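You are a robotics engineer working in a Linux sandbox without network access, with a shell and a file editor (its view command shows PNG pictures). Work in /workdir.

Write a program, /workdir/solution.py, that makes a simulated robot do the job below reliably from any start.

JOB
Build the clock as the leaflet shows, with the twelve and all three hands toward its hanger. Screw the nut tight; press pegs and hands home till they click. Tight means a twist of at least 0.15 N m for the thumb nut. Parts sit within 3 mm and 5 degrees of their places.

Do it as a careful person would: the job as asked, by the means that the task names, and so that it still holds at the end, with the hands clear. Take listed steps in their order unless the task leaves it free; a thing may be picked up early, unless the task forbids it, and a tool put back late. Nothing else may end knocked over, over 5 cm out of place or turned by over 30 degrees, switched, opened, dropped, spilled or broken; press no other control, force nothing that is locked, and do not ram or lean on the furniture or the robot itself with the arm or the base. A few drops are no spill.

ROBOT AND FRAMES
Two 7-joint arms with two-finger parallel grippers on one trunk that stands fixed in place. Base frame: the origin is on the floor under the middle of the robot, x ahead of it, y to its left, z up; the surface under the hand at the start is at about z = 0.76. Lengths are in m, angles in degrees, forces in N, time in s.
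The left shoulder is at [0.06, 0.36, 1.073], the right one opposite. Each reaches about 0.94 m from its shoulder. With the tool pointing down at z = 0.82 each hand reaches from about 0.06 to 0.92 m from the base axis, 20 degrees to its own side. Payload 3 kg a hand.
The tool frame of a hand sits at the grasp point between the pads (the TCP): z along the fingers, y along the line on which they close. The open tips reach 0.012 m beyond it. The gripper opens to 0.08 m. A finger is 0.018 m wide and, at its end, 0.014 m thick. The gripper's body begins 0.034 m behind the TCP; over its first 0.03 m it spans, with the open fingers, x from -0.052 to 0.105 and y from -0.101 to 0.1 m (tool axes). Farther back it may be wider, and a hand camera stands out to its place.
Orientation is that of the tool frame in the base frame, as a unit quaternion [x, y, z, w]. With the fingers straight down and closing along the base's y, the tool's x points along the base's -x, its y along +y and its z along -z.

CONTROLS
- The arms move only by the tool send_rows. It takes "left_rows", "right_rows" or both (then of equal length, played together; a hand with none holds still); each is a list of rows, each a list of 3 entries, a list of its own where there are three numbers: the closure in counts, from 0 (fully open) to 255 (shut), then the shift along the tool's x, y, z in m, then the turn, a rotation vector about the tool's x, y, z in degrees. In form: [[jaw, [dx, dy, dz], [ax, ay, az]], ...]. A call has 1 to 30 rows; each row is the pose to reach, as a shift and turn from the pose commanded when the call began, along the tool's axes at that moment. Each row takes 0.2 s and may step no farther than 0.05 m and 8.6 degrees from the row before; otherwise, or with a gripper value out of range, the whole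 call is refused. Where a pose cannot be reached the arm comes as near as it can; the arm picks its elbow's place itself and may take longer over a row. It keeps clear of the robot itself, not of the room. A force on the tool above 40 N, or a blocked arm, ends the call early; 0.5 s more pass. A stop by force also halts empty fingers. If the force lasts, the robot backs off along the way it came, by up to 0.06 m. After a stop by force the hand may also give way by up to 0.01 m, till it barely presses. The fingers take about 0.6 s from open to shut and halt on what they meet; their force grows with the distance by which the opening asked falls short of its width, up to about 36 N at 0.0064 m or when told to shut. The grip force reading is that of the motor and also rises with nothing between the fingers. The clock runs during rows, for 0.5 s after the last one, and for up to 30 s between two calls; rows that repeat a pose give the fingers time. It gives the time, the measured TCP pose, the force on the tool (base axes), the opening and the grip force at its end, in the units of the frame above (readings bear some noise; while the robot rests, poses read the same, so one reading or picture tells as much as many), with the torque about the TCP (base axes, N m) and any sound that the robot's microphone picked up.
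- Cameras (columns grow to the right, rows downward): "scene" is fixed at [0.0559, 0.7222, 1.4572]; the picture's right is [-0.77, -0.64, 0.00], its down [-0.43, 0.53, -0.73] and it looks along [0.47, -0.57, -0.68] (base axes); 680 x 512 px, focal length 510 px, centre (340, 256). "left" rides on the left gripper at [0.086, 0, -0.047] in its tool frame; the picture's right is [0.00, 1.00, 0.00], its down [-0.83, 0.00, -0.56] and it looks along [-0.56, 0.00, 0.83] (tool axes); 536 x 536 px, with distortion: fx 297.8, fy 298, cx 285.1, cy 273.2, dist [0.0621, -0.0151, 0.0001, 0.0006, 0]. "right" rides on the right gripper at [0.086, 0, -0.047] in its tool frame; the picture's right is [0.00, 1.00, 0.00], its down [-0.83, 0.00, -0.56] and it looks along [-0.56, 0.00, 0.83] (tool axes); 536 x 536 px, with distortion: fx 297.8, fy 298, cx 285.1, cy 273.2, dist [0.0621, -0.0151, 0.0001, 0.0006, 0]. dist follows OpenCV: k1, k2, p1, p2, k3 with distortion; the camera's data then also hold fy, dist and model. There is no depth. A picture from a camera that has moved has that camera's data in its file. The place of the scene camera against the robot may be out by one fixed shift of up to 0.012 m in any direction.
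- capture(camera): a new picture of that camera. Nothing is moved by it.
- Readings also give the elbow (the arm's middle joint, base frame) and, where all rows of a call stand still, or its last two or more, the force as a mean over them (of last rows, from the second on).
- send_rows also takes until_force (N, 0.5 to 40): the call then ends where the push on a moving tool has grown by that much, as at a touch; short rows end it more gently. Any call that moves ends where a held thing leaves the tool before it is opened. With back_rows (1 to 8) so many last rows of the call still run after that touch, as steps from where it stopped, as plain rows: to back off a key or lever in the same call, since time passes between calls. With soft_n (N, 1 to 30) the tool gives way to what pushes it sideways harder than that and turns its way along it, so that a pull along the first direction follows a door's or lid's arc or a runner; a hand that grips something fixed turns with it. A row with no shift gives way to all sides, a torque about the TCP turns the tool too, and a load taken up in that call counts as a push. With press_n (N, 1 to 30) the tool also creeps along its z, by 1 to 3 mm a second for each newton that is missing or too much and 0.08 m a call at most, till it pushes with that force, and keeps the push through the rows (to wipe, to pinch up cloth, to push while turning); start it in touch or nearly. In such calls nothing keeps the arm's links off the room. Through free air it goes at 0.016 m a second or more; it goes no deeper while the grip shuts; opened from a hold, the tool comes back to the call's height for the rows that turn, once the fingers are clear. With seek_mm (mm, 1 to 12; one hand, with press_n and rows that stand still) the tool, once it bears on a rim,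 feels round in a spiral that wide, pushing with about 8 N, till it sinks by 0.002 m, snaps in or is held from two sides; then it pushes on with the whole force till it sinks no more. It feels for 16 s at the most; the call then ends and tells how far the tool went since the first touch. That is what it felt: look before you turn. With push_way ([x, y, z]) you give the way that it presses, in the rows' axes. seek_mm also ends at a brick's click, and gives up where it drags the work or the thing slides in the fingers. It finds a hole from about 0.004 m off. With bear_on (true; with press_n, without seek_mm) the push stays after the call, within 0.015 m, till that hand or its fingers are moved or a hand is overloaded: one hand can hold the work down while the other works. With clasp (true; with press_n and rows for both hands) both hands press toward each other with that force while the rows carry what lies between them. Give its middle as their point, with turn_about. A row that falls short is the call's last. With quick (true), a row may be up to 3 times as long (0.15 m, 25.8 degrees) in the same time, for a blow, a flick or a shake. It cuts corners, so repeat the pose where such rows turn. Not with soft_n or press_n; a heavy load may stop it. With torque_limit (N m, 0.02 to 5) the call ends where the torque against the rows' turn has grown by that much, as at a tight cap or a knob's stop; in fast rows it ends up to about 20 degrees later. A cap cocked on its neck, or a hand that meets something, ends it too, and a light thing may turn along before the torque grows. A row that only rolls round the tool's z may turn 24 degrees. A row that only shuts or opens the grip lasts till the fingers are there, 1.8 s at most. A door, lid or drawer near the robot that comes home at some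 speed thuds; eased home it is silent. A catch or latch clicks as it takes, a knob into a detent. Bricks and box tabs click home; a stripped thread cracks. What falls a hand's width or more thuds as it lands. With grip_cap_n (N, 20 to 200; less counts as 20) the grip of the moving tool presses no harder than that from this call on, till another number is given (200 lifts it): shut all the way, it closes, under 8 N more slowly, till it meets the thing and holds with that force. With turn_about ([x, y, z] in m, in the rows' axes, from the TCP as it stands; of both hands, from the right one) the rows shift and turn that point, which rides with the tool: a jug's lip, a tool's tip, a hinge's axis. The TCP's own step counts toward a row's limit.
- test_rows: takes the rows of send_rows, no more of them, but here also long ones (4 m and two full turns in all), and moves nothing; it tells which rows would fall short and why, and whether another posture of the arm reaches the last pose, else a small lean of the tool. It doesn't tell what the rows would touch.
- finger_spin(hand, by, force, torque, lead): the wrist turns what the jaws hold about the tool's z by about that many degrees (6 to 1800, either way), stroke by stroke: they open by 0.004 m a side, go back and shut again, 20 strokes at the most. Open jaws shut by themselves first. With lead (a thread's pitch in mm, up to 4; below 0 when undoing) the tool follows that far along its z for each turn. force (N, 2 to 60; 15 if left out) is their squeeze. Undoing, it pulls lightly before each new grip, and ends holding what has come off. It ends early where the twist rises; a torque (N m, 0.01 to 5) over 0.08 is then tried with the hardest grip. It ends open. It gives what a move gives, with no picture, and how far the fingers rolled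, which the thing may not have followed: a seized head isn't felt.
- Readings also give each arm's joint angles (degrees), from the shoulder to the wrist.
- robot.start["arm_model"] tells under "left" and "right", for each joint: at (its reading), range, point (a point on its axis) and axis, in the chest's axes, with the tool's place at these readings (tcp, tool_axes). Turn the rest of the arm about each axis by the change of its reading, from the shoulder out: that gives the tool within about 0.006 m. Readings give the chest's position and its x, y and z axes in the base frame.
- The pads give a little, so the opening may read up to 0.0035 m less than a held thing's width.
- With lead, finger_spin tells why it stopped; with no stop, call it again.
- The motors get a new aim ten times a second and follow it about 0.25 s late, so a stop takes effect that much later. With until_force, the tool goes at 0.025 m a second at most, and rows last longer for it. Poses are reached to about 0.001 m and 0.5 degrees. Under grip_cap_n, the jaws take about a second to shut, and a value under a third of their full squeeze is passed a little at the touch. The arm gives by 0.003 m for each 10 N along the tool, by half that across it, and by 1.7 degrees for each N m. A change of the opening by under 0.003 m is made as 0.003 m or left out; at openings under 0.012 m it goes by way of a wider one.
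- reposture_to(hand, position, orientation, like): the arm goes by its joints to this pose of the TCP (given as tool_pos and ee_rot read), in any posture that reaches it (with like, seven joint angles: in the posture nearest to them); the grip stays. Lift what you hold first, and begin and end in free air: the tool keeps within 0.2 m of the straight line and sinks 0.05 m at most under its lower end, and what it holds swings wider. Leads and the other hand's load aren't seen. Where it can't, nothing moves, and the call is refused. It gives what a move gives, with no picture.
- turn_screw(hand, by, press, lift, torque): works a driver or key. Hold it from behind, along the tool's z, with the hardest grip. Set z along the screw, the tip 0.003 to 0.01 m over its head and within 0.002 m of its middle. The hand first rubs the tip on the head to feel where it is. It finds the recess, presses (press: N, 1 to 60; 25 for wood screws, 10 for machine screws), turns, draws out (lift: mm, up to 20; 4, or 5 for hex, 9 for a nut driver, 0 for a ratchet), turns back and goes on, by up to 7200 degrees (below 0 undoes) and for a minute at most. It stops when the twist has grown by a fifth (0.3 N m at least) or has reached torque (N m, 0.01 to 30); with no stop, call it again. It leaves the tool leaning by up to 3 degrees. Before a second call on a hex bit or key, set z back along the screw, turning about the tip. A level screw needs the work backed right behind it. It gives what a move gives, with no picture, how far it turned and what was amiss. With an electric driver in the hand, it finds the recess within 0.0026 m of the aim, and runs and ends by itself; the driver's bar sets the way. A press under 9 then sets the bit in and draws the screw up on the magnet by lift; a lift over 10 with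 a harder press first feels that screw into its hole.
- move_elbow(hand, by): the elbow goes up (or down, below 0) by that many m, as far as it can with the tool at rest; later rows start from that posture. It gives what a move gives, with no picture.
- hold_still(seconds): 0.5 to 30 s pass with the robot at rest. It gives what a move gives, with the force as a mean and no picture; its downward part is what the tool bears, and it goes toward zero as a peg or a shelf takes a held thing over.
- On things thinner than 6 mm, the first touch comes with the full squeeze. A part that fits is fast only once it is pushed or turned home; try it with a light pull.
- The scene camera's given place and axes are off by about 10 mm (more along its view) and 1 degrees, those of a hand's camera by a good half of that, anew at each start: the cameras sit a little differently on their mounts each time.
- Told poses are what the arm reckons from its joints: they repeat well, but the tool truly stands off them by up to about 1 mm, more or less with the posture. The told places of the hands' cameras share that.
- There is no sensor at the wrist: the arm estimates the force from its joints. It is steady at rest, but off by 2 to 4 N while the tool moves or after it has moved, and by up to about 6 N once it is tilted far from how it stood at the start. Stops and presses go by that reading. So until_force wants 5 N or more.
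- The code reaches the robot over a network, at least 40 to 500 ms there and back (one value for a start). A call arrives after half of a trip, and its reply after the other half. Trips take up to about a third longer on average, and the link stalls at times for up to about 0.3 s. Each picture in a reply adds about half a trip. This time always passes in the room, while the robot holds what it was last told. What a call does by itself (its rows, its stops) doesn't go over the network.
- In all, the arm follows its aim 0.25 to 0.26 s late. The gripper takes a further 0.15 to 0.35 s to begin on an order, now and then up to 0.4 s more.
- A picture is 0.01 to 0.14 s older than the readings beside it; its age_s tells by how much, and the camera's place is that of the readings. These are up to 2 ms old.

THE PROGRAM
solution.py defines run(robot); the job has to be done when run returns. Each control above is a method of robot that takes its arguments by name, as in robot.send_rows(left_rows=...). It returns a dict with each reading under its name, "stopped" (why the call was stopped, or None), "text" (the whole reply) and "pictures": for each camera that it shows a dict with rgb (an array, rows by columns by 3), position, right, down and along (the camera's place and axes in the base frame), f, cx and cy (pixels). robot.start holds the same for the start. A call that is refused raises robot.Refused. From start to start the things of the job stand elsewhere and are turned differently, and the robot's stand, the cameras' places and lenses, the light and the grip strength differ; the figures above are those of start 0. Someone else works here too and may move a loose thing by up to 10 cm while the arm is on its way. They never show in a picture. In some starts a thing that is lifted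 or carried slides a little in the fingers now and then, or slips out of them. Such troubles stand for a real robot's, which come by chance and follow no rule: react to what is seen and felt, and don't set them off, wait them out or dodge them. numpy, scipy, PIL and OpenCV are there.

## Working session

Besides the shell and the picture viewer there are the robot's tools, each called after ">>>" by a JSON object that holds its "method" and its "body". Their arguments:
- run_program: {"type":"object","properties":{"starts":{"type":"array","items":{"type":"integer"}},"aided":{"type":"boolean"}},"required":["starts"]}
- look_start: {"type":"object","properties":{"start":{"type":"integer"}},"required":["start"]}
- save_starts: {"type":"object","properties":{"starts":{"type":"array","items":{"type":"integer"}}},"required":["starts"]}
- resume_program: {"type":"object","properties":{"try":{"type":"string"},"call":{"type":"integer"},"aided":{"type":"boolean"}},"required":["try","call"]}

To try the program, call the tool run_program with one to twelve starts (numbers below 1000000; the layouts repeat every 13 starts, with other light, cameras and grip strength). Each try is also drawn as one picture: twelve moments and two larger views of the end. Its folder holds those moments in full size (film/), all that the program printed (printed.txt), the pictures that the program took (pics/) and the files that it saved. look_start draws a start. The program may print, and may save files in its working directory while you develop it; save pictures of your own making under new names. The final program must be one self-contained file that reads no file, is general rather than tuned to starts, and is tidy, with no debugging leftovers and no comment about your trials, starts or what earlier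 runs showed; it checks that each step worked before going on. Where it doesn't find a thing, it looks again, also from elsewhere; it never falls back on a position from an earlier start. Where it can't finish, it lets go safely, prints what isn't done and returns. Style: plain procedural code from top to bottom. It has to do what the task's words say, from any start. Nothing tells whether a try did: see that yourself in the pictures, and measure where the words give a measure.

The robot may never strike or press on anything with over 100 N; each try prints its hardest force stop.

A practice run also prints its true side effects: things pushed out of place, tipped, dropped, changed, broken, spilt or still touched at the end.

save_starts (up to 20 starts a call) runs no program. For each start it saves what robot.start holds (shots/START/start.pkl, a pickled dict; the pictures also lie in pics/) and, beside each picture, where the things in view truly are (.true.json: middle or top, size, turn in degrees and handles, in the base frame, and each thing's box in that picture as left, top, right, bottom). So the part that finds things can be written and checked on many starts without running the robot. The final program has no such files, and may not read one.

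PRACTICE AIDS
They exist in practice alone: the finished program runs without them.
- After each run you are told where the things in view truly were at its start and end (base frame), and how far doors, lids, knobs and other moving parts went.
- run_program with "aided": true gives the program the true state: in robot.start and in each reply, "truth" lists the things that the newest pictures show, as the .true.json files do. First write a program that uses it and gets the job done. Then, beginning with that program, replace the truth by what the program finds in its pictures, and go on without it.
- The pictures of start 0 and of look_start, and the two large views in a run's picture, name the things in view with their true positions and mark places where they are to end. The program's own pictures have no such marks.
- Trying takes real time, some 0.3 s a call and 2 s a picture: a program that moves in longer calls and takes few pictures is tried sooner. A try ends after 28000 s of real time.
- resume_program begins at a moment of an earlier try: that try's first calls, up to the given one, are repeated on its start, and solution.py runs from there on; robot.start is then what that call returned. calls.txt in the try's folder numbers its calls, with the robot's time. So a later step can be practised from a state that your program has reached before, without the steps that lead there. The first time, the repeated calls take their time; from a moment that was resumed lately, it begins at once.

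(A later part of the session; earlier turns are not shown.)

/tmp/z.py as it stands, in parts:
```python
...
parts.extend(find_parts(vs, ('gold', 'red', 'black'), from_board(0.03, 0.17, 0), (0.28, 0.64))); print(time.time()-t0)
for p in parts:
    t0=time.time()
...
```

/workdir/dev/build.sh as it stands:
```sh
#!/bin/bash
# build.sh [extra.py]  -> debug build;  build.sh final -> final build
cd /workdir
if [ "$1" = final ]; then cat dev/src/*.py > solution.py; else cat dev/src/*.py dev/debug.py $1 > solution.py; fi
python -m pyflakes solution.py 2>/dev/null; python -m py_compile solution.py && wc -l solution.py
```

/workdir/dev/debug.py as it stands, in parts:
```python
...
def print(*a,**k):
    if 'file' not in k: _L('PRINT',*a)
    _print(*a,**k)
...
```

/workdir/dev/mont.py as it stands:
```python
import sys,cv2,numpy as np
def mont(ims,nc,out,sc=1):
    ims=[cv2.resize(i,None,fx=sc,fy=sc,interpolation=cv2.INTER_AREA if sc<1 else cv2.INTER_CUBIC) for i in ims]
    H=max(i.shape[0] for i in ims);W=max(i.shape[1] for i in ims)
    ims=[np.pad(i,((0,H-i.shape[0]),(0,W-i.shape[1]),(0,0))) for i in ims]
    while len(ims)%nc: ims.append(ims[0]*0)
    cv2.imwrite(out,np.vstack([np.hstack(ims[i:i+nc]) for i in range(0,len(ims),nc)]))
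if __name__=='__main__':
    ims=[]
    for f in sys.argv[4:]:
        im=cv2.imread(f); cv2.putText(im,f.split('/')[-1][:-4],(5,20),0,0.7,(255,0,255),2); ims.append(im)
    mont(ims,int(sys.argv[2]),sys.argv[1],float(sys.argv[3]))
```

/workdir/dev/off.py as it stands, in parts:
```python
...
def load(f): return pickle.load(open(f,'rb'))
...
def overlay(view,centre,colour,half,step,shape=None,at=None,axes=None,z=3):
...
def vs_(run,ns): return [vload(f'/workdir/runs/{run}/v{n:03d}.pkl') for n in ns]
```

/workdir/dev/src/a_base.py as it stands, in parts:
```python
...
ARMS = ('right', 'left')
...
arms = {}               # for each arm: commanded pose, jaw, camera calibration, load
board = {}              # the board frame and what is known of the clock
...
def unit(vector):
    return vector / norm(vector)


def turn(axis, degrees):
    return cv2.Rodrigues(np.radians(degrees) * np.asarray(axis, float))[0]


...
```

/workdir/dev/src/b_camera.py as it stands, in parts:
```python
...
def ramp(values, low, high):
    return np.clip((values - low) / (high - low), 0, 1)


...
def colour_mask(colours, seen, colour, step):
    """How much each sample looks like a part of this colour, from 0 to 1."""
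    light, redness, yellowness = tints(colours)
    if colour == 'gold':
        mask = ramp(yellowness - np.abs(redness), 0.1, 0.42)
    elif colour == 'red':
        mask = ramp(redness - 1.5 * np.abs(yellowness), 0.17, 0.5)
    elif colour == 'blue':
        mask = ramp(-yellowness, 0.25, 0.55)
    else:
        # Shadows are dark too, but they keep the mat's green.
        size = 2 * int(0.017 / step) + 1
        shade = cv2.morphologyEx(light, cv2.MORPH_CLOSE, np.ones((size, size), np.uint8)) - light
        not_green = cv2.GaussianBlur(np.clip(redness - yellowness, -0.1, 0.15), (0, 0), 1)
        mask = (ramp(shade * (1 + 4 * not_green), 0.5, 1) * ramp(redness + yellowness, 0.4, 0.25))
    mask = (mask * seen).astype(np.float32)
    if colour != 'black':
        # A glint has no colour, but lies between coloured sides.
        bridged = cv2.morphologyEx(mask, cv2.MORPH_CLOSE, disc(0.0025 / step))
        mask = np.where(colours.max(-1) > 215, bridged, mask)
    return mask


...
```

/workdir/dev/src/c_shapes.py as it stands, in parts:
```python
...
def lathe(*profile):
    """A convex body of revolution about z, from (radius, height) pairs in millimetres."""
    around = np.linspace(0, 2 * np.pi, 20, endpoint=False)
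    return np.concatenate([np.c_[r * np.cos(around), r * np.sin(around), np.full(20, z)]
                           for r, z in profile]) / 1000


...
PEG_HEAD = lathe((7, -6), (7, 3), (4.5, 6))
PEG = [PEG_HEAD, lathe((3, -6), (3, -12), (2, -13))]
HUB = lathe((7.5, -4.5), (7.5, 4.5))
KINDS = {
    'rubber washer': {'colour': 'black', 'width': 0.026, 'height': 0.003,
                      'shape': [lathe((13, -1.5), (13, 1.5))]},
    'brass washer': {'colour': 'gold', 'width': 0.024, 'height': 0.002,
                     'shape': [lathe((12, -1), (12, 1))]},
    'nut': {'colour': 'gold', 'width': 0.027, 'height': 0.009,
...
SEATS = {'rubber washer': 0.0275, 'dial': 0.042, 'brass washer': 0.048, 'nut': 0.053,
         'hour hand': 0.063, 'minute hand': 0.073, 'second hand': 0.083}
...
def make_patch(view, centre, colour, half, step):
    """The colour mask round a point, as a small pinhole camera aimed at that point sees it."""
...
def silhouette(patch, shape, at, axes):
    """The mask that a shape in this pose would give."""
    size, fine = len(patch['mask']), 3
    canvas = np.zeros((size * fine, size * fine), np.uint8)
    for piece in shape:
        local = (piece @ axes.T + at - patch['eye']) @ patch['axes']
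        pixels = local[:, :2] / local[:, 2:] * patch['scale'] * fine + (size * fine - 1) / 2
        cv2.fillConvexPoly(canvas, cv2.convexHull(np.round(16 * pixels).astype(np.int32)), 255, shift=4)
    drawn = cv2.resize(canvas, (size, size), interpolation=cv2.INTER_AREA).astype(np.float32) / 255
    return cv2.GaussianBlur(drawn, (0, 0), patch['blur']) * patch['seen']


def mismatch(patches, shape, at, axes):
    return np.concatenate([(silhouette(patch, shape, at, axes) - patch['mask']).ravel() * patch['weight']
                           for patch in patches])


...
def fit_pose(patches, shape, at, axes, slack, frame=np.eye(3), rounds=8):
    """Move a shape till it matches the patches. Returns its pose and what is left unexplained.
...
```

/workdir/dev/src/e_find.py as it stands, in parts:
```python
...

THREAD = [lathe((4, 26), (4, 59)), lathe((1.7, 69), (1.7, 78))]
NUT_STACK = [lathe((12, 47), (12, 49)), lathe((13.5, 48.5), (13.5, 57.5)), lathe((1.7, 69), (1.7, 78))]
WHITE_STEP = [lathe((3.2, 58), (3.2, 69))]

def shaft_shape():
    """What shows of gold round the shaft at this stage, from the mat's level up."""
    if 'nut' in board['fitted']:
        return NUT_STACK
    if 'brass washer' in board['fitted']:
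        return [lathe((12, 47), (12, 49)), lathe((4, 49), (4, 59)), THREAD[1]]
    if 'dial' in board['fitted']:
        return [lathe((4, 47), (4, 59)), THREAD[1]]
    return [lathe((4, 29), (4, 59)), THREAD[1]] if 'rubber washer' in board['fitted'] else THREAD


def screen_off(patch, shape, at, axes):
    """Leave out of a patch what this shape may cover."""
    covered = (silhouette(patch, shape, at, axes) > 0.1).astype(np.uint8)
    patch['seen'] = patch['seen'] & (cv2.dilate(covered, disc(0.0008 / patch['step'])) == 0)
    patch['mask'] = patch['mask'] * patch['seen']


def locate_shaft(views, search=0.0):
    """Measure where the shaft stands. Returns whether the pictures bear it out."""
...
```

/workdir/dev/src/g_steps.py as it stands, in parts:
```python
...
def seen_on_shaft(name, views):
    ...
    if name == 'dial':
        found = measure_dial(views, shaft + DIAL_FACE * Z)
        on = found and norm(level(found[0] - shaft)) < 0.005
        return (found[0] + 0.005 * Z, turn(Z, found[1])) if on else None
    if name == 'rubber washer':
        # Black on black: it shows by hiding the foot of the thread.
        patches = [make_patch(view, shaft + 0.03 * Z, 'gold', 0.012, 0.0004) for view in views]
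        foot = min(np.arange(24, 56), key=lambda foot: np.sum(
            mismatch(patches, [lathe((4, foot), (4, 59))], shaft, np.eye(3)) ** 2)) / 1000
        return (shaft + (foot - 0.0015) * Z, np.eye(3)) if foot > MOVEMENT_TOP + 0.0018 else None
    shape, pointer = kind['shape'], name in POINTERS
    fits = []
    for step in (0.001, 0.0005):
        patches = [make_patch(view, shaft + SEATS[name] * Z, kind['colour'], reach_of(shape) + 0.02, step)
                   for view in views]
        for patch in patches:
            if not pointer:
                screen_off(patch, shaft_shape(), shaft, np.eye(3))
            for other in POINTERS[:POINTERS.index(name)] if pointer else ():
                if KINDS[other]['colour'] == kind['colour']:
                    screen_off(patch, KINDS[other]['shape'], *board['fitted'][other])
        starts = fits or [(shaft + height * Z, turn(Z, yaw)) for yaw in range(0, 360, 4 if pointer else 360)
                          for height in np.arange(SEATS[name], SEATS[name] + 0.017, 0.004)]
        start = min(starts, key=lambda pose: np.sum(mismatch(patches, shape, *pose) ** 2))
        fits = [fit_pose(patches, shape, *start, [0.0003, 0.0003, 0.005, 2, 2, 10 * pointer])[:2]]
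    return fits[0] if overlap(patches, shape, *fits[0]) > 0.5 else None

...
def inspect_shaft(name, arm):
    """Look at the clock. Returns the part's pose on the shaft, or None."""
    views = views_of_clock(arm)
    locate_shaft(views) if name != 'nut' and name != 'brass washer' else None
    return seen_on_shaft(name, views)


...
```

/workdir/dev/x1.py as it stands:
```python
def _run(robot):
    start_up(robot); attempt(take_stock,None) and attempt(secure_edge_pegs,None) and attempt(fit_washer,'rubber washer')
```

View /tmp/o.png

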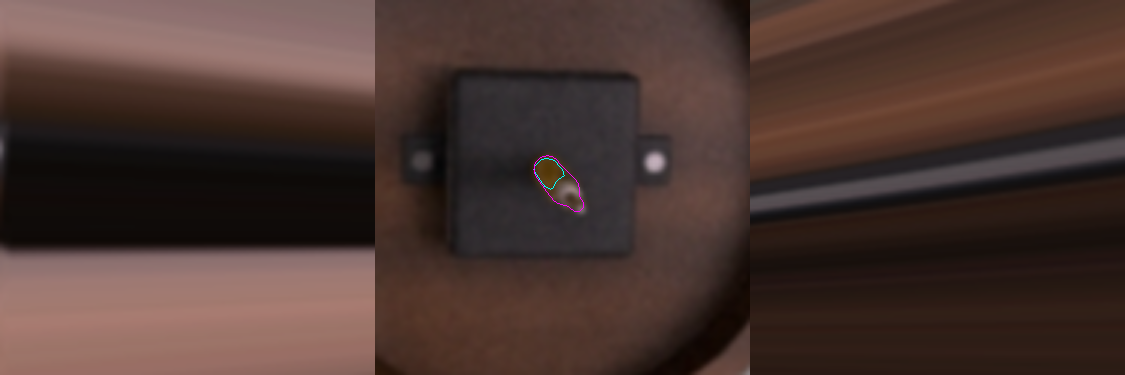

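```bash
cd /workdir; python - <<'E'
def sub(p,a,b,n=1):
    s=open(p).read(); assert s.count(a)>=1,(p,a); open(p,'w').write(s.replace(a,b))
sub('dev/src/c_shapes.py',"HUB = lathe((7.5, -4.5), (7.5, 4.5))\n","HUB = lathe((7.5, -4.5), (7.5, 4.5))\nWHITE_STEP = lathe((2.8, 59), (2.8, 69))        # on the shaft; it hides the gold behind it\n")
sub('dev/src/c_shapes.py',"""        cv2.fillConvexPoly(canvas, cv2.convexHull(np.round(16 * pixels).astype(np.int32)), 255, shift=4)
""","""        hull = cv2.convexHull(np.round(16 * pixels).astype(np.int32))
        cv2.fillConvexPoly(canvas, hull, 0 if piece is WHITE_STEP else 255, shift=4)
""")
s=open('dev/src/e_find.py').read()
a=s.index("THREAD = [lathe"); b=s.index("def screen_off")
s=s[:a]+'''def shaft_shape():
    """The shaft and what there is of gold round it at this stage, from the mat's level up."""
    fitted = board['fitted']
    foot = 47 if 'dial' in fitted else 29 if 'rubber washer' in fitted else 26
    rings = [piece + SEATS[name] * Z for name in ('brass washer', 'nut') if name in fitted
             for piece in KINDS[name]['shape']]
    return rings + [lathe((4, foot), (4, 59)), WHITE_STEP, lathe((1.5, 69), (1.5, 77))]


'''+s[b:]
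s=s.replace("""        if 'nut' in board['fitted']:
            screen_off(patch, WHITE_STEP, guess, np.eye(3))
""","")
open('dev/src/e_find.py','w').write(s)
sub('dev/src/b_camera.py',"""        mask = (ramp(shade * (1 + 4 * not_green), 0.5, 1) * ramp(redness + yellowness, 0.4, 0.25))
""","""        mask = (ramp(shade * (1 + 4 * not_green), 0.5, 1) * ramp(redness + yellowness, 0.4, 0.25)
                * ramp(-yellowness, 0.45, 0.3))
""")
sub('dev/src/g_steps.py',"""                screen_off(patch, shaft_shape(), shaft, np.eye(3))
""","""                screen_off(patch, [lathe((4, 47), (4, 59), (2, 83))], shaft, np.eye(3))
""")
sub('dev/src/g_steps.py',"""    locate_shaft(views) if name != 'nut' and name != 'brass washer' else None
""","""    if KINDS[name]['colour'] != 'gold':
        locate_shaft(views)
""")
sub('dev/src/g_steps.py',"mismatch(patches, [lathe((4, foot), (4, 59))], shaft","mismatch(patches, [lathe((4, foot), (4, 59)), WHITE_STEP], shaft")
E
sed -i 's/^for p in parts:/for p in []:/' /tmp/z.py; python /tmp/z.py; dev/build.sh dev/x1.py
```

```text
True [0.4201 0.0998 0.7685] True -0.2892355418014118 0.0658426284790039
[{'kind': 'dial', 'at': array([0.4742, 0.3867, 0.7818]), 'axes': array([[-0.6127, -0.7903,  0.    ],
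       [ 0.7903, -0.6127,  0.    ],
       [ 0.    ,  0.    ,  1.    ]])}] 0.3950834274291992
14.436139583587646
1980 solution.py
```

>>> {"method": "run_program", "body": {"starts": [0,3,7,8], "aided": true}}

```text
start 0: the program ran to its end; ended at 295 s after 131 calls; force stops 0; side effects: none; picture: runs/021_start0/film.png
truly, at the start (base frame, m): rubber washer middle [0.495, -0.27, 0.779], turned -90.0 degrees; clock dial middle [0.474, 0.387, 0.778], turned 38.0 degrees; brass washer middle [0.435, -0.27, 0.779], turned -90.0 degrees; thumb nut middle [0.525, -0.315, 0.773], turned -42.0 degrees; gold hour peg middle [0.273, 0.043, 0.776], turned 66.0 degrees; gold hour peg middle [0.64, -0.036, 0.767], turned 102.0 degrees; red hour peg middle [0.48, -0.103, 0.781], turned -90.0 degrees; gold hour peg middle [0.436, -0.147, 0.781], turned -90.0 degrees; gold hour peg middle [0.482, -0.363, 0.767], turned 45.0 degrees; red hour peg middle [0.414, -0.352, 0.767], turned 88.0 degrees; gold hour peg middle [0.48, -0.147, 0.781], turned -90.0 degrees; gold hour peg middle [0.436, -0.103, 0.781], turned -90.0 degrees; red hour peg middle [0.654, -0.159, 0.767], turned 81.0 degrees; gold hour peg middle [0.39, -0.228, 0.776], turned 107.0 degrees; gold hour peg middle [0.272, -0.12, 0.776], turned 137.0 degrees; red hour peg middle [0.551, -0.053, 0.776], turned -2.0 degrees
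truly, at the end (base frame, m): rubber washer middle [0.42, 0.1, 0.796], turned -97.0 degrees; clock dial middle [0.474, 0.387, 0.778], turned 38.0 degrees; brass washer middle [0.435, -0.27, 0.779], turned -90.0 degrees; thumb nut middle [0.525, -0.315, 0.773], turned -42.0 degrees; gold hour peg middle [0.273, 0.043, 0.776], turned 67.0 degrees; gold hour peg middle [0.64, -0.036, 0.767], turned 102.0 degrees; red hour peg middle [0.48, -0.103, 0.781], turned -90.0 degrees; gold hour peg middle [0.436, -0.147, 0.781], turned -90.0 degrees; gold hour peg middle [0.482, -0.363, 0.767], turned 45.0 degrees; red hour peg middle [0.414, -0.352, 0.767], turned 88.0 degrees; gold hour peg middle [0.48, -0.147, 0.781], turned -90.0 degrees; gold hour peg middle [0.436, -0.103, 0.781], turned -90.0 degrees; red hour peg middle [0.654, -0.159, 0.767], turned 81.0 degrees; gold hour peg middle [0.389, -0.228, 0.776], turned 111.0 degrees; gold hour peg middle [0.272, -0.12, 0.776], turned 142.0 degrees; red hour peg middle [0.551, -0.053, 0.776], turned 9.0 degrees
Setback: what looked like the gold peg is a nut.
Setback: what looked like the gold peg is a nut.
Setback: what looked like the gold peg is a nut.

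start 3: the program ran to its end; ended at 172 s after 88 calls; force stops 1, the hardest at 40 N; side effects: none; picture: runs/021_start3/film.png
truly, at the start (base frame, m): rubber washer middle [0.645, -0.27, 0.779], turned -90.0 degrees; clock dial middle [0.639, 0.42, 0.778], turned -19.0 degrees; brass washer middle [0.585, -0.27, 0.779], turned -90.0 degrees; thumb nut middle [0.738, -0.249, 0.773], turned -29.0 degrees; gold hour peg middle [0.422, 0.019, 0.776], turned 92.0 degrees; gold hour peg middle [0.741, 0.112, 0.776], turned -58.0 degrees; red hour peg middle [0.46, -0.144, 0.776], turned 141.0 degrees; gold hour peg middle [0.548, -0.141, 0.776], turned -28.0 degrees; gold hour peg middle [0.537, -0.316, 0.776], turned 116.0 degrees; red hour peg middle [0.623, -0.226, 0.776], turned 158.0 degrees; gold hour peg middle [0.63, -0.147, 0.781], turned -90.0 degrees; gold hour peg middle [0.586, -0.103, 0.781], turned -90.0 degrees; red hour peg middle [0.713, -0.02, 0.776], turned -69.0 degrees; gold hour peg middle [0.484, -0.277, 0.776], turned 95.0 degrees; gold hour peg middle [0.427, -0.174, 0.776], turned -105.0 degrees; red hour peg middle [0.716, -0.155, 0.776], turned -3.0 degrees
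truly, at the end (base frame, m): rubber washer middle [0.571, 0.099, 0.796], turned -29.0 degrees; clock dial middle [0.639, 0.42, 0.778], turned -19.0 degrees; brass washer middle [0.587, -0.27, 0.779], turned -90.0 degrees; thumb nut middle [0.742, -0.248, 0.773], turned -29.0 degrees; gold hour peg middle [0.423, 0.018, 0.776], turned -168.0 degrees; gold hour peg middle [0.741, 0.112, 0.776], turned -163.0 degrees; red hour peg middle [0.461, -0.148, 0.776], turned -104.0 degrees; gold hour peg middle [0.55, -0.142, 0.776], turned -131.0 degrees; gold hour peg middle [0.539, -0.317, 0.776], turned -148.0 degrees; red hour peg middle [0.626, -0.227, 0.776], turned -98.0 degrees; gold hour peg middle [0.633, -0.147, 0.781], turned -89.0 degrees; gold hour peg middle [0.589, -0.103, 0.781], turned -89.0 degrees; red hour peg middle [0.714, -0.02, 0.776], turned -164.0 degrees; gold hour peg middle [0.485, -0.278, 0.776], turned -172.0 degrees; gold hour peg middle [0.466, -0.073, 0.776], turned -165.0 degrees; red hour peg middle [0.718, -0.155, 0.776], turned -105.0 degrees

start 7: the program ran to its end; ended at 104 s after 66 calls; force stops 0; side effects: none; picture: runs/021_start7/film.png
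truly, at the start (base frame, m): rubber washer middle [0.645, -0.27, 0.779], turned -90.0 degrees; clock dial middle [0.591, 0.441, 0.778], turned -7.0 degrees; brass washer middle [0.585, -0.27, 0.779], turned -90.0 degrees; thumb nut middle [0.506, -0.327, 0.77], turned 106.0 degrees; gold hour peg middle [0.428, -0.177, 0.776], turned 151.0 degrees; gold hour peg middle [0.722, -0.075, 0.776], turned 39.0 degrees; red hour peg middle [0.553, -0.126, 0.776], turned 104.0 degrees; gold hour peg middle [0.477, -0.145, 0.776], turned 177.0 degrees; gold hour peg middle [0.658, -0.335, 0.769], turned -77.0 degrees; red hour peg middle [0.734, -0.317, 0.776], turned 68.0 degrees; gold hour peg middle [0.63, -0.147, 0.781], turned -90.0 degrees; gold hour peg middle [0.586, -0.103, 0.781], turned -90.0 degrees; red hour peg middle [0.769, 0.119, 0.767], turned 47.0 degrees; gold hour peg middle [0.566, -0.36, 0.767], turned 142.0 degrees; gold hour peg middle [0.437, -0.235, 0.776], turned 95.0 degrees; red hour peg middle [0.783, -0.132, 0.767], turned 172.0 degrees
truly, at the end (base frame, m): rubber washer middle [0.57, 0.099, 0.796], turned -75.0 degrees; clock dial middle [0.591, 0.441, 0.778], turned -7.0 degrees; thumb nut middle [0.506, -0.327, 0.77], turned 106.0 degrees; gold hour peg middle [0.431, -0.179, 0.776], turned -28.0 degrees; gold hour peg middle [0.722, -0.075, 0.776], turned 45.0 degrees; red hour peg middle [0.553, -0.126, 0.776], turned -72.0 degrees; gold hour peg middle [0.481, -0.145, 0.776], turned 2.0 degrees; red hour peg middle [0.733, -0.317, 0.776], turned 70.0 degrees; gold hour peg middle [0.63, -0.147, 0.781], turned -90.0 degrees; gold hour peg middle [0.586, -0.103, 0.781], turned -90.0 degrees; red hour peg middle [0.769, 0.119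, 0.767], turned 47.0 degrees; gold hour peg middle [0.566, -0.36, 0.767], turned 142.0 degrees; gold hour peg middle [0.437, -0.235, 0.776], turned 33.0 degrees; red hour peg middle [0.783, -0.132, 0.767], turned 172.0 degrees; hour hand middle [0.505, -0.061, 0.773], turned 180.0 degrees; minute hand middle [0.505, -0.181, 0.773], turned 180.0 degrees

start 8: the program ran to its end; ended at 148 s after 79 calls; force stops 0; side effects: none; picture: runs/021_start8/film.png
truly, at the start (base frame, m): rubber washer middle [0.645, -0.27, 0.779], turned -90.0 degrees; clock dial middle [0.625, 0.335, 0.778], turned 50.0 degrees; brass washer middle [0.585, -0.27, 0.779], turned -90.0 degrees; thumb nut middle [0.524, -0.305, 0.773], turned 90.0 degrees; gold hour peg middle [0.586, -0.059, 0.781], turned -90.0 degrees; gold hour peg middle [0.784, -0.115, 0.767], turned -178.0 degrees; red hour peg middle [0.432, -0.203, 0.776], turned 99.0 degrees; gold hour peg middle [0.424, -0.152, 0.776], turned 37.0 degrees; gold hour peg middle [0.725, -0.206, 0.776], turned 108.0 degrees; red hour peg middle [0.559, -0.357, 0.767], turned 100.0 degrees; gold hour peg middle [0.63, -0.147, 0.781], turned -90.0 degrees; gold hour peg middle [0.472, -0.16, 0.776], turned 132.0 degrees; red hour peg middle [0.684, -0.023, 0.776], turned -179.0 degrees; gold hour peg middle [0.599, -0.366, 0.767], turned -126.0 degrees; gold hour peg middle [0.402, -0.066, 0.767], turned -176.0 degrees; red hour peg middle [0.764, -0.062, 0.767], turned 21.0 degrees
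truly, at the end (base frame, m): rubber washer middle [0.571, 0.1, 0.796], turned -60.0 degrees; clock dial middle [0.625, 0.335, 0.778], turned 50.0 degrees; brass washer middle [0.585, -0.27, 0.779], turned -90.0 degrees; thumb nut middle [0.524, -0.305, 0.773], turned 90.0 degrees; gold hour peg middle [0.586, -0.059, 0.781], turned -90.0 degrees; gold hour peg middle [0.784, -0.115, 0.767], turned -178.0 degrees; red hour peg middle [0.428, -0.203, 0.776], turned 171.0 degrees; gold hour peg middle [0.426, -0.156, 0.776], turned -67.0 degrees; gold hour peg middle [0.721, -0.207, 0.776], turned -169.0 degrees; red hour peg middle [0.559, -0.357, 0.767], turned 100.0 degrees; gold hour peg middle [0.63, -0.147, 0.781], turned -90.0 degrees; gold hour peg middle [0.469, -0.163, 0.776], turned -137.0 degrees; red hour peg middle [0.685, -0.026, 0.776], turned -76.0 degrees; gold hour peg middle [0.599, -0.366, 0.767], turned -126.0 degrees; gold hour peg middle [0.474, -0.003, 0.776], turned 154.0 degrees; red hour peg middle [0.764, -0.062, 0.767], turned 21.0 degrees
```

```bash
cd /workdir; cat runs/021_start3/log.txt | cut -c1-220
```

```text
[3 5s 3w] step_aside v0 0.0c left True
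[18 25s 23w] calibrate v7 0.6c right [8.7, 0.2, -1.7] [-0.25  0.09 -0.26] off[0.5, -0.2, -0.7] board[ 0.6297 -0.1262  0.7673] -0.34
[20 30s 26w] step_aside v7 0.0c right True
[32 46s 43w] calibrate v13 0.6c left [-3.3, 5.6, 0.7] [ 0.23 -0.15  0.52] off[0.6, 1.0, 1.6] board[ 0.6297 -0.1262  0.7673] -0.34
[33 51s 47w] step_aside v13 0.0c left True
[40 64s 59w] step_aside v16 0.0c right True
[44 69s 103w] survey v18 23.9c 
      dial b[6.2, 543.8, 14.1] up1.00 hd70.3 err[0.0, -2.5, -0.6] true yaw71 tilt0 q0.00
      nut b[108.4, -124.5, 6.1] up0.98 hd168.3 err[-0.7, -2.3, 0.4] true yaw61 tilt0 q0.85
      brass washer b[-44.4, -145.4, 10.5] up1.00 hd-66.3 err[-0.6, -1.3, -1.2] true yaw0 tilt0 q0.90
      gold peg b[-203.2, -52.7, 7.6] up0.00 hd77.6 err[-0.1, -0.3, -1.1] true yaw-15 tilt90 q0.75
      gold peg b[0.4, -22.5, 16.3] up1.00 hd19.5 err[-0.1, -1.7, -0.9] true yaw0 tilt0 q0.80
      gold peg b[-43.9, 21.3, 16.1] up1.00 hd42.2 err[-0.1, -1.6, -1.1] true yaw0 tilt0 q0.69
      gold peg b[110.7, 234.7, 6.1] up-1.00 hd15.9 err[0.7, -4.1, 0.9] true yaw32 tilt90 q0.68
      gold peg b[-80.2, -17.6, 6.1] up-1.00 hd-151.9 err[1.4, -2.3, 0.9] true yaw62 tilt90 q0.72
      gold peg b[-209.3, 144.9, 4.5] up-1.00 hd8.7 err[-0.7, 1.0, -0.7] true yaw-178 tilt90 q0.69
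      gold peg b[-93.2, -189.5, 6.7] up-1.00 hd51.2 err[-1.6, 0.9, 1.5] true yaw-154 tilt90 q0.77
      gold peg b[-145.8, -149.3, 7.2] up0.00 hd-82.2 err[-0.5, -1.1, -1.5] true yaw-175 tilt90 q0.76
      red peg b[-173.3, -18.0, 7.8] up-0.00 hd-14.9 err[-0.4, -0.0, -0.9] true yaw-129 tilt90 q0.84
      red peg b[-9.8, -101.1, 8.1] up-0.00 hd-8.3 err[-0.2, -1.7, -0.6] true yaw-112 tilt90 q0.84
      red peg b[84.7, 101.7, 7.4] up0.00 hd105.4 err[1.0, -1.5, -1.3] true yaw21 tilt90 q0.84
      red peg b[90.3, -30.7, 7.0] up-0.00 hd166.0 err[0.4, -1.6, -1.7] true yaw87 tilt90 q0.86
      second hand b[-121.9, 355.3, 7.1] up0.00 hd164.2 q0.59
      rubber washer b[15.6, -145.7, 10.7] up1.00 hd141.4 err[-0.5, -1.9, -1.0] true yaw0 tilt0 q0.90
      minute hand b[-125.2, -20.7, 4.5] up1.00 hd-90.2 q0.70
      hour hand b[-210.4, 259.0, 4.2] up1.00 hd-99.8 q0.74
[44 69s 103w] locate_shaft v18 0.1c True [0.5696 0.0988 0.7673]
[44 69s 103w] locate_hanger v18 0.0c True -0.27
[44 69s 103w] attempt v18 25.3c ==== take_stock None True
[44 69s 103w] plan_grip v18 0.0c right shift c6.8 [78, 0, 0] b[-203.2, -52.7, 14.1] w0.014 o0.022
[46 96s 120w] look_again v19 0.2c gold peg b[-203.0, -50.9, 0.5] up-0.00 hd77.2 err[0.2, 1.6, -8.2] true yaw-15 tilt90 q0.93 n1
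[46 96s 121w] plan_grip v19 1.0c right shift c11.1 [77, 0, 12] b[-205.1, -50.4, 10.7] w0.014 o0.022
[49 101s 126w] look_again v20 0.3c gold peg b[-202.7, -51.1, 4.6] up-1.00 hd-136.7 err[-0.3, -2.1, -0.6] true yaw-15 tilt90 q0.82 n2
[49 101s 126w] plan_grip v20 0.2c right shift c6.3 [75, 0, 0] b[-202.7, -51.1, 13.6] w0.014 o0.022
[52 107s 132w] look_again v21 0.6c gold peg b[-202.9, -52.4, 6.4] up-0.00 hd78.1 err[0.2, 0.0, -2.3] true yaw-15 tilt90 q0.87 n3
[52 107s 132w] plan_grip v21 0.0c right shift c6.6 [78, 0, 0] b[-202.9, -52.4, 12.9] w0.014 o0.022
[55 112s 137w] look_again v22 0.6c gold peg b[-202.1, -50.6, 5.3] up-0.93 hd-111.9 err[-0.2, -2.7, -0.1] true yaw-15 tilt90 q0.87 n4
[55 112s 137w] plan_grip v22 0.3c right shift c7.4 [75, -1, 2] b[-202.6, -50.6, 14.3] w0.014 o0.022
[58 118s 143w]     send_rows right {} [0.4272, -0.1755, 0.7814] F [1.1, 2.4, 1.6] gap 0.0125 ['stopped in row 1 (right hand): the force on the tool passed its limit at 40 N (the readings are from after the stop); the com
[59 120s 146w] pick_up v22 3.4c ('right', 'shift') gap 0.0125
[62 125s 153w]     send_rows right {'until_force': 7} [0.4735, -0.0722, 0.7836] F [-1.7, 0.3, 0.9] gap 0.0125 ["stopped in row 4 (right hand): the force on the tool changed by as much as was asked; the commanded pose now
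[65 131s 163w] tip_over v22 0.0c right [ 0.4635 -0.0783  0.7733]
[66 132s 166w] put_down v22 0.1c right None
[66 132s 166w] attempt v22 3.5c ==== secure_edge_pegs None True
[66 132s 167w] plan_grip v22 1.5c right fit c0.2 [90, 0, 0] b[15.6, -145.7, 18.7] w0.026 o0.034
[68 136s 171w] look_again v23 0.3c rubber washer b[18.2, -144.5, 10.7] up1.00 hd129.3 err[-1.0, -0.8, -1.0] true yaw0 tilt0 q0.97 n1
[68 136s 172w] plan_grip v23 1.6c right fit c0.2 [90, 0, 0] b[18.2, -144.5, 18.7] w0.026 o0.034
[71 143s 179w] look_again v24 1.2c rubber washer b[18.3, -144.6, 11.0] up1.00 hd175.4 err[-0.9, -0.9, -0.7] true yaw0 tilt0 q0.95 n2
[71 143s 180w] plan_grip v24 1.5c right fit c0.1 [90, 0, 0] b[18.3, -144.6, 19.0] w0.026 o0.034
[75 153s 187w] pick_up v24 6.2c ('right', 'fit') gap 0.0248
[77 156s 191w]   prior right hold[0.0, 0.0, 8.0] ax[ 0. -0. -1.] rubber washer b[-61.3, 222.7, 108.3] up1.00 hd148.1 err[-0.3, -1.1, -2.4] true yaw60 tilt5
[77 156s 191w] see_load v25 0.0c right hold[-0.1, -0.2, 7.0] ax[-0.01 -0.   -1.  ] rubber washer b[-61.3, 223.0, 109.3] up1.00 hd-29.0 err[-0.3, -0.8, -1.4] true yaw60 tilt5
[79 158s 195w] locate_shaft v26 0.1c True [0.571  0.099  0.7673]
[88 171s 211w] locate_shaft v28 0.1c True [0.5708 0.0991 0.7672]
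[88 171s 211w] seen_on_shaft v28 0.0c rubber washer b[-60.2, 224.9, 26.4] up1.00 hd-180.0 err[-0.2, 0.1, -2.3] true yaw61 tilt0
[88 171s 211w] attempt v28 6.6c ==== fit_washer rubber washer True
```

```bash
cd /workdir; head -60 runs/021_start0/log.txt | cut -c1-200
```

```text
[3 4s 3w] step_aside v0 0.0c left True
[18 21s 21w] calibrate v7 0.5c right [2.3, -2.7, 2.3] [ 0.22  0.13 -0.17] off[-0.5, -0.2, -1.4] board[ 0.4795 -0.1245  0.7675] -0.21
[20 25s 23w] step_aside v7 0.0c right True
[31 42s 38w] step_aside v12 0.0c right True
[33 43s 41w] calibrate v13 0.6c left [-9.4, -3.3, 9.7] [-0.23 -0.07  0.06] off[0.1, -0.9, 1.5] board[ 0.4795 -0.1245  0.7675] -0.21
[34 47s 43w] step_aside v13 0.0c left True
[41 57s 53w] step_aside v16 0.0c right True
[45 62s 96w] survey v18 20.7c 
      dial b[-7.9, 512.6, 14.7] up1.00 hd128.1 err[-0.6, 1.1, 0.2] true yaw128 tilt0 q0.00
      brass washer b[45.6, -190.3, 7.4] up0.99 hd-40.5 err[89.4, -45.0, -4.1] true yaw0 tilt0 q0.88
      brass washer b[-44.2, -145.3, 10.4] up1.00 hd127.5 err[-0.2, 0.3, -1.1] true yaw0 tilt0 q0.88
      gold peg b[-206.4, 7.7, 6.9] up-0.00 hd-121.1 err[-0.7, 0.9, -1.6] true yaw-133 tilt90 q0.73
      gold peg b[4.0, -237.3, -3.0] up-1.00 hd-41.5 err[0.6, 1.2, 1.0] true yaw135 tilt90 q0.69
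      gold peg b[-88.6, -102.9, 6.1] up-1.00 hd129.2 err[0.5, 0.9, 1.1] true yaw-163 tilt90 q0.68
      gold peg b[-43.8, 21.1, 15.9] up1.00 hd45.9 err[-0.3, -0.3, -1.1] true yaw0 tilt0 q0.65
      gold peg b[0.5, -22.8, 16.1] up1.00 hd11.4 err[-0.2, -0.4, -0.9] true yaw0 tilt0 q0.75
      gold peg b[159.5, 89.7, -3.1] up-1.00 hd-174.2 err[-0.7, 0.6, 0.9] true yaw-168 tilt90 q0.65
      gold peg b[-206.3, 166.9, 5.7] up-1.00 hd43.4 err[0.8, 0.1, 0.7] true yaw156 tilt90 q0.73
      gold peg b[-43.7, -23.0, 16.0] up1.00 hd-180.0 err[-0.3, -0.4, -1.0] true yaw0 tilt0 q0.62
      red peg b[71.2, 68.4, 7.2] up0.00 hd98.9 err[-0.6, 0.0, -1.3] true yaw88 tilt90 q0.84
      red peg b[-61.5, -227.7, -1.9] up0.00 hd179.7 err[-0.4, 0.0, -1.4] true yaw178 tilt90 q0.84
      red peg b[175.5, -31.1, -2.0] up0.00 hd-98.6 err[0.3, -0.8, -1.5] true yaw171 tilt90 q0.80
      second hand b[-204.4, 541.9, 7.0] up0.00 hd76.3 q0.73
      red peg b[0.3, 21.7, 16.5] up1.00 hd29.9 err[-0.2, 0.2, -0.5] true yaw0 tilt0 q0.70
      rubber washer b[15.8, -145.9, 10.4] up1.00 hd144.6 err[-0.2, -0.5, -1.1] true yaw0 tilt0 q0.88
      hour hand b[-211.6, 98.0, 4.2] up1.00 hd-83.5 q0.73
      minute hand b[-168.9, -10.6, 5.7] up1.00 hd-9.2 q0.63
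[45 62s 96w] locate_shaft v18 0.1c True [0.4195 0.1004 0.7675]
[45 62s 96w] locate_hanger v18 0.0c True 0.69
[45 62s 96w] attempt v18 22.0c ==== take_stock None True
[45 62s 96w] plan_grip v18 0.0c left shift c6.9 [-121, 0, 0] b[-206.4, 7.7, 13.4] w0.014 o0.022
[47 87s 112w] look_again v19 0.1c gold peg b[-206.7, 6.5, 1.9] up0.00 hd-126.5 err[-1.3, -0.1, -6.6] true yaw-133 tilt90 q0.94 n1
[47 87s 112w] plan_grip v19 0.3c left shift c9.5 [-36, 0, 0] b[-208.8, 3.7, 13.4] w0.019 o0.027
[49 90s 116w] look_again v20 0.2c gold peg b[-206.3, 6.9, 5.7] up-0.00 hd-126.5 err[-0.9, 0.3, -2.8] true yaw-133 tilt90 q0.91 n2
[49 90s 116w] plan_grip v20 0.1c left shift c7.7 [-127, 0, 0] b[-206.3, 6.9, 13.7] w0.014 o0.022
[51 94s 119w] look_again v21 0.2c gold peg b[-206.4, 6.9, 5.3] up-0.00 hd-126.4 err[-1.0, 0.3, -3.2] true yaw-133 tilt90 q0.91 n3
[51 94s 120w] plan_grip v21 0.0c left shift c7.2 [-126, 0, 0] b[-206.4, 6.9, 13.3] w0.014 o0.022
[54 99s 123w] look_again v22 0.1c nut b[-214.8, 0.8, 6.2] up0.00 hd-60.0 err[-260.3, 192.0, 0.7] true yaw48 tilt0 q0.76 n1
[54 99s 123w] PRINT Setback: what looked like the gold peg is a nut.
[63 113s 135w] step_aside v25 0.0c right True
[67 118s 163w] survey v27 22.8c 
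      dial b[-7.8, 512.4, 14.1] up1.00 hd128.1 err[-0.5, 0.9, -0.4] true yaw128 tilt0 q0.00
      brass washer b[45.9, -190.5, 6.6] up0.99 hd-40.7 err[89.7, -45.2, -4.9] true yaw0 tilt0 q0.89
      brass washer b[-44.2, -145.4, 10.2] up1.00 hd-80.4 err[-0.2, 0.2, -1.3] true yaw0 tilt0 q0.88
      gold peg b[-206.6, 7.7, 6.2] up-0.00 hd-122.9 err[-1.0, 0.9, -2.3] true yaw-133 tilt90 q0.73
      gold peg b[-88.6, -102.8, 5.9] up-1.00 hd-103.2 err[0.5, 1.0, 0.9] true yaw-163 tilt90 q0.68
      gold peg b[-43.7, -22.7, 15.9] up1.00 hd-171.4 err[-0.4, -0.1, -1.1] true yaw0 tilt0 q0.60
      gold peg b[-43.9, 21.2, 15.8] up1.00 hd27.4 err[-0.3, -0.2, -1.2] true yaw0 tilt0 q0.63
      gold peg b[0.5, -22.7, 16.1] up1.00 hd176.6 err[-0.2, -0.2, -0.9] true yaw0 tilt0 q0.73
      gold peg b[4.2, -237.6, -3.0] up-1.00 hd133.0 err[0.8, 0.9, 1.0] true yaw135 tilt90 q0.69
      gold peg b[-205.8, 166.7, 5.7] up-1.00 hd-155.9 err[1.2, -0.1, 0.7] true yaw156 tilt90 q0.69
      gold peg b[159.6, 89.9, -3.1] up-1.00 hd-173.5 err[-0.6, 0.8, 0.9] true yaw-168 tilt90 q0.67
      red peg b[-61.4, -227.7, -1.8] up0.00 hd177.8 err[-0.3, 0.1, -1.2] true yaw178 tilt90 q0.85
      red peg b[71.3, 68.6, 7.6] up0.00 hd101.4 err[-0.7, 0.2, -0.9] true yaw88 tilt90 q0.84
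      red peg b[175.6, -31.2, -2.0] up0.00 hd-98.2 err[0.5, -0.9, -1.5] true yaw171 tilt90 q0.81
      second hand b[-204.5, 541.7, 6.9] up-0.00 hd76.6 q0.73
      red peg b[0.4, 21.7, 16.6] up1.00 hd24.6 err[-0.1, 0.1, -0.4] true yaw0 tilt0 q0.71
      rubber washer b[16.0, -146.0, 10.2] up1.00 hd159.0 err[-0.0, -0.6, -1.3] true yaw0 tilt0 q0.89
      hour hand b[-211.4, 98.0, 4.4] up1.00 hd-83.3 q0.73
      minute hand b[-168.9, -10.7, 5.1] up1.00 hd-9.2 q0.66
```

```bash
cd /workdir; grep -h calibrate runs/021_*/log.txt | grep right | cut -c1-200; cat > /tmp/a.py <<'E'
import sys; sys.path.insert(0,'/workdir/dev')
from off import *
def tpose(t):
    a=np.radians(t['yaw']+90); stem=np.array([np.cos(a),np.sin(a),0]); 
    return np.array(t['centre'])-0.0035*stem, turn(Z,t['yaw']+270)@turn(Y,90)
rows=[]
for run,ns,c in (('021_start0',(15,19,20,21,22),(0.272,-0.12,0.776)),('021_start3',(15,19,20,21,22),(0.427,-0.174,0.776))):
    ims=[]
    for v in vs_(run,ns):
        t=min([t for t in v['truth'] if 'centre' in t],key=lambda t:norm(np.array(t['centre'])-c))
        at,ax=tpose(t); ims.append(overlay(v,at,'gold',0.025,0.0005,PEG,at,ax))
    rows.append(np.hstack(ims))
cv2.imwrite('/tmp/o.png',np.vstack(rows))
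E
python /tmp/a.py
```

```text
[18 21s 21w] calibrate v7 0.5c right [2.3, -2.7, 2.3] [ 0.22  0.13 -0.17] off[-0.5, -0.2, -1.4] board[ 0.4795 -0.1245  0.7675] -0.21
[18 25s 23w] calibrate v7 0.6c right [8.7, 0.2, -1.7] [-0.25  0.09 -0.26] off[0.5, -0.2, -0.7] board[ 0.6297 -0.1262  0.7673] -0.34
[18 20s 20w] calibrate v7 0.6c right [-2.1, -5.1, 1.6] [ 0.76  0.76 -1.07] off[-0.1, -0.3, -0.9] board[ 0.6301 -0.1251  0.7683] 0.79
[17 20s 20w] calibrate v7 0.6c right [0.9, 3.0, 2.1] [0.35 0.02 0.6 ] off[0.0, 0.5, -0.9] board[ 0.6294 -0.1253  0.7671] -0.28
```

View /tmp/o.png

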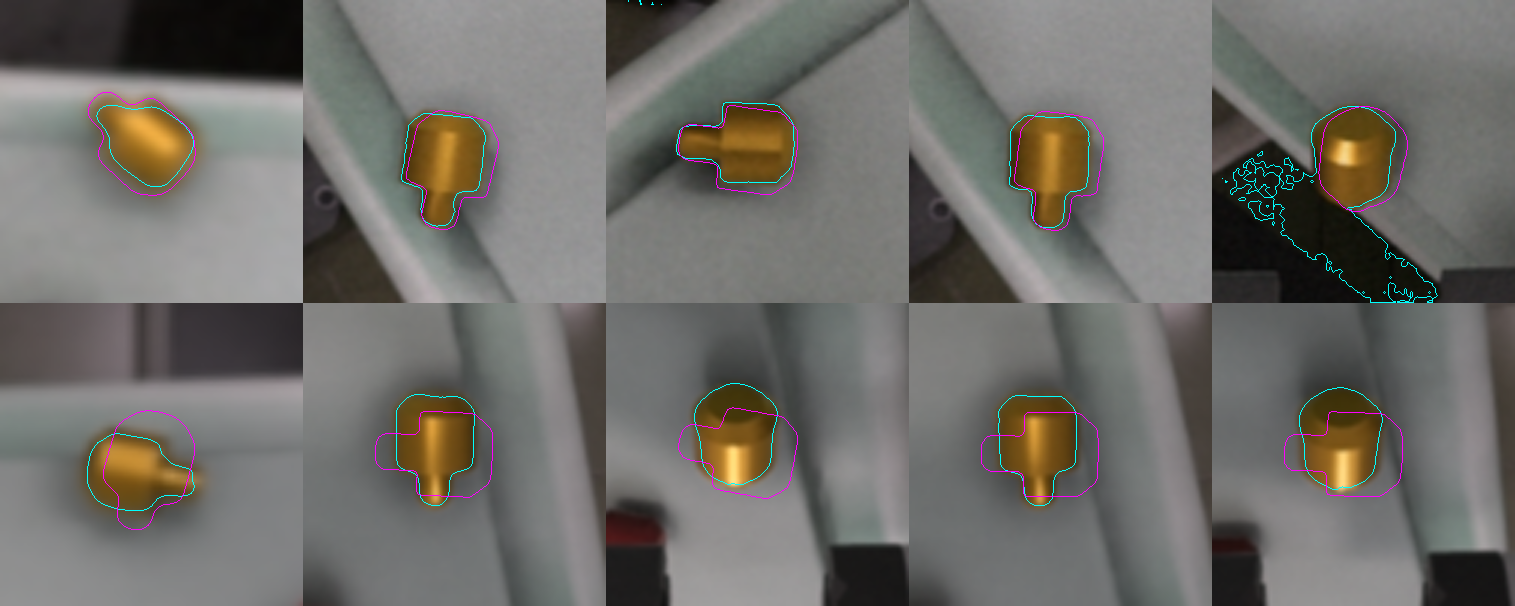

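```bash
cd /workdir; cat > /tmp/a.py <<'E'
import sys; sys.path.insert(0,'/workdir/dev')
from off import *
for s in (0,3,7,8):
    st=load(f'shots/{s}/start.pkl')
    for h in ARMS:
        R=Rotation.from_quat(st[h+'_ee_rot']).as_matrix(); print(s,h,(R.T@(np.array(st['pictures'][h]['position'])-st[h+'_tool_pos'])*1000).round(2),end='  ')
    print()
# told TCP (forward kinematics of the joint readings) against the camera-based pose
for run in ('021_start0','021_start3'):
  for n in list(range(2,8))+[19,20,21,22]:
    v=vs_(run,[n])[0]; h=v['arm']; print(run,n,h,((v['at']+arms[h]['offset'])).round(4),arms[h]['offset'].round(4))
E
python /tmp/a.py | head -14; head -30 runs/021_start3/calls.txt | cut -c1-250
```

```text
0 right [ 86.3   -0.33 -45.4 ]  0 left [ 86.3   0.3 -48.2]  
3 right [ 85.6   -0.37 -46.3 ]  3 left [ 86.   -0.3 -48. ]  
7 right [ 85.9  -0.2 -46.3]  7 left [ 86.    0.1 -47.9]  
8 right [ 85.89   0.4  -46.26]  8 left [ 85.8   0.4 -48.2]  
021_start0 2 right [ 0.5077 -0.1217  0.9159] [0. 0. 0.]
021_start0 3 right [ 0.4927 -0.1283  0.8632] [0. 0. 0.]
021_start0 4 right [ 0.479  -0.1224  0.8553] [0. 0. 0.]
021_start0 5 right [ 0.5134 -0.0912  0.8626] [0. 0. 0.]
021_start0 6 right [ 0.4836 -0.119   0.8549] [0. 0. 0.]
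021_start0 7 right [ 0.4716 -0.0968  0.8683] [0. 0. 0.]
021_start0 19 left [ 0.2426 -0.1674  0.8722] [ 0.0001 -0.0009  0.0015]
021_start0 20 left [ 0.3192 -0.1559  0.8719] [ 0.0001 -0.0009  0.0015]
021_start0 21 left [ 0.2373 -0.1646  0.8729] [ 0.0001 -0.0009  0.0015]
021_start0 22 left [ 0.2731 -0.1182  0.8173] [ 0.0001 -0.0009  0.0015]
1 0.9 s send_rows
2 2.1 s send_rows
3 4.6 s reposture_to
4 7.1 s reposture_to
5 7.5 s capture
6 8.8 s send_rows
7 10.7 s reposture_to
8 11.1 s capture
9 13.2 s reposture_to
10 13.6 s capture
11 15.7 s reposture_to
12 16.1 s capture
13 19.1 s reposture_to
14 19.5 s capture
15 22.2 s reposture_to
16 22.6 s capture
17 24.6 s reposture_to
18 25.0 s capture
19 26.6 s send_rows
20 29.5 s reposture_to
21 33.3 s reposture_to
22 33.7 s capture
23 35.8 s reposture_to
24 36.3 s capture
25 38.4 s reposture_to
26 38.8 s capture
27 41.1 s reposture_to
28 41.6 s capture
29 43.8 s reposture_to
30 44.2 s capture
```

```bash
cd /workdir; cat > /tmp/a.py <<'E'
import sys; sys.path.insert(0,'/workdir/dev')
from off import *
# triangulate flat, round things by the centroid of their masks
for run in ('021_start0','021_start3','021_start7','021_start8'):
    V=vs_(run,range(2,14)); last=vs_(run,[14])[0]
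    for h in ARMS:
        vs=[v for v in V if v['arm']==h]
        if h=='left' or 1:
            for v in vs: v['at']=v['at']-arms[h]['offset']
        out=[]
        for name in ('rubber washer','brass washer'):
            t=[t for v in vs for t in v['truth'] if t['name']==name][0]; c=np.array(t['centre'])
            K=KINDS[name]; P=[make_patch(v,c,K['colour'],0.022,0.0005) for v in vs]; P=[p for p in P if p['seen'].mean()>0.97]
            if len(P)<3: continue
            A=np.zeros((3,3)); b=np.zeros(3)
            for p in P:
                m=p['mask']; n=len(m); r,cc=ndimage.center_of_mass(m*(ndimage.binary_dilation(silhouette(p,K['shape'],c,np.eye(3))>0.1,iterations=6)))
                d=unit(p['axes']@[cc-(n-1)/2,r-(n-1)/2,p['scale']]); M=np.eye(3)-np.outer(d,d); A+=M; b+=M@p['eye']
            out.append((name[:3],len(P),((np.linalg.solve(A,b)-c)*1000).round(1).tolist()))
        for t in [t for t in vs[0]['truth'] if 'peg' in t['name'] and t['tilt']==0][:3]:
            c=np.array(t['centre'])+[0,0,.0035]; col=t['name'].split()[0]
            P=[make_patch(v,c,col,0.016,0.0005) for v in vs]; P=[p for p in P if p['seen'].mean()>0.97]
            if len(P)<3: continue
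            at,_,_=fit_pose(P,[PEG_HEAD],c,np.eye(3),[.01,.01,.01,0,0,0]); out.append((col,len(P),((at-c)*1000).round(1).tolist()))
        print(run,h,board['at'][2].round(4),out)
E
python /tmp/a.py
```

```text
021_start0 right 0.7675 [('red', 6, [-0.5, 0.7, -0.5]), ('gold', 6, [-0.6, 0.4, -0.7]), ('gold', 6, [-0.5, 0.2, -1.0])]
021_start0 left 0.7675 [('red', 6, [-0.5, 0.5, -0.7]), ('gold', 6, [-0.5, 0.1, -0.9]), ('gold', 6, [-0.4, 0.1, -1.0])]
021_start3 right 0.7673 [('gold', 6, [-0.4, -1.2, -1.0]), ('gold', 6, [-0.2, -1.0, -1.0])]
021_start3 left 0.7673 [('gold', 6, [-0.3, -1.4, -1.1]), ('gold', 6, [-0.0, -1.0, -0.7])]
021_start7 right 0.7683 [('gold', 6, [0.4, -0.2, 0.2]), ('gold', 6, [-0.1, -0.8, 0.1])]
021_start7 left 0.7683 [('bra', 3, [1.7, -0.3, -0.1]), ('gold', 6, [0.4, -0.3, 0.1]), ('gold', 6, [-0.1, -0.7, 0.3])]
021_start8 right 0.7671 [('gold', 6, [-0.2, 0.2, -1.7]), ('gold', 6, [-0.7, -0.4, -1.2])]
021_start8 left 0.7671 [('gold', 6, [-0.7, -0.6, -1.0]), ('gold', 6, [-0.4, -0.5, -1.3])]
```

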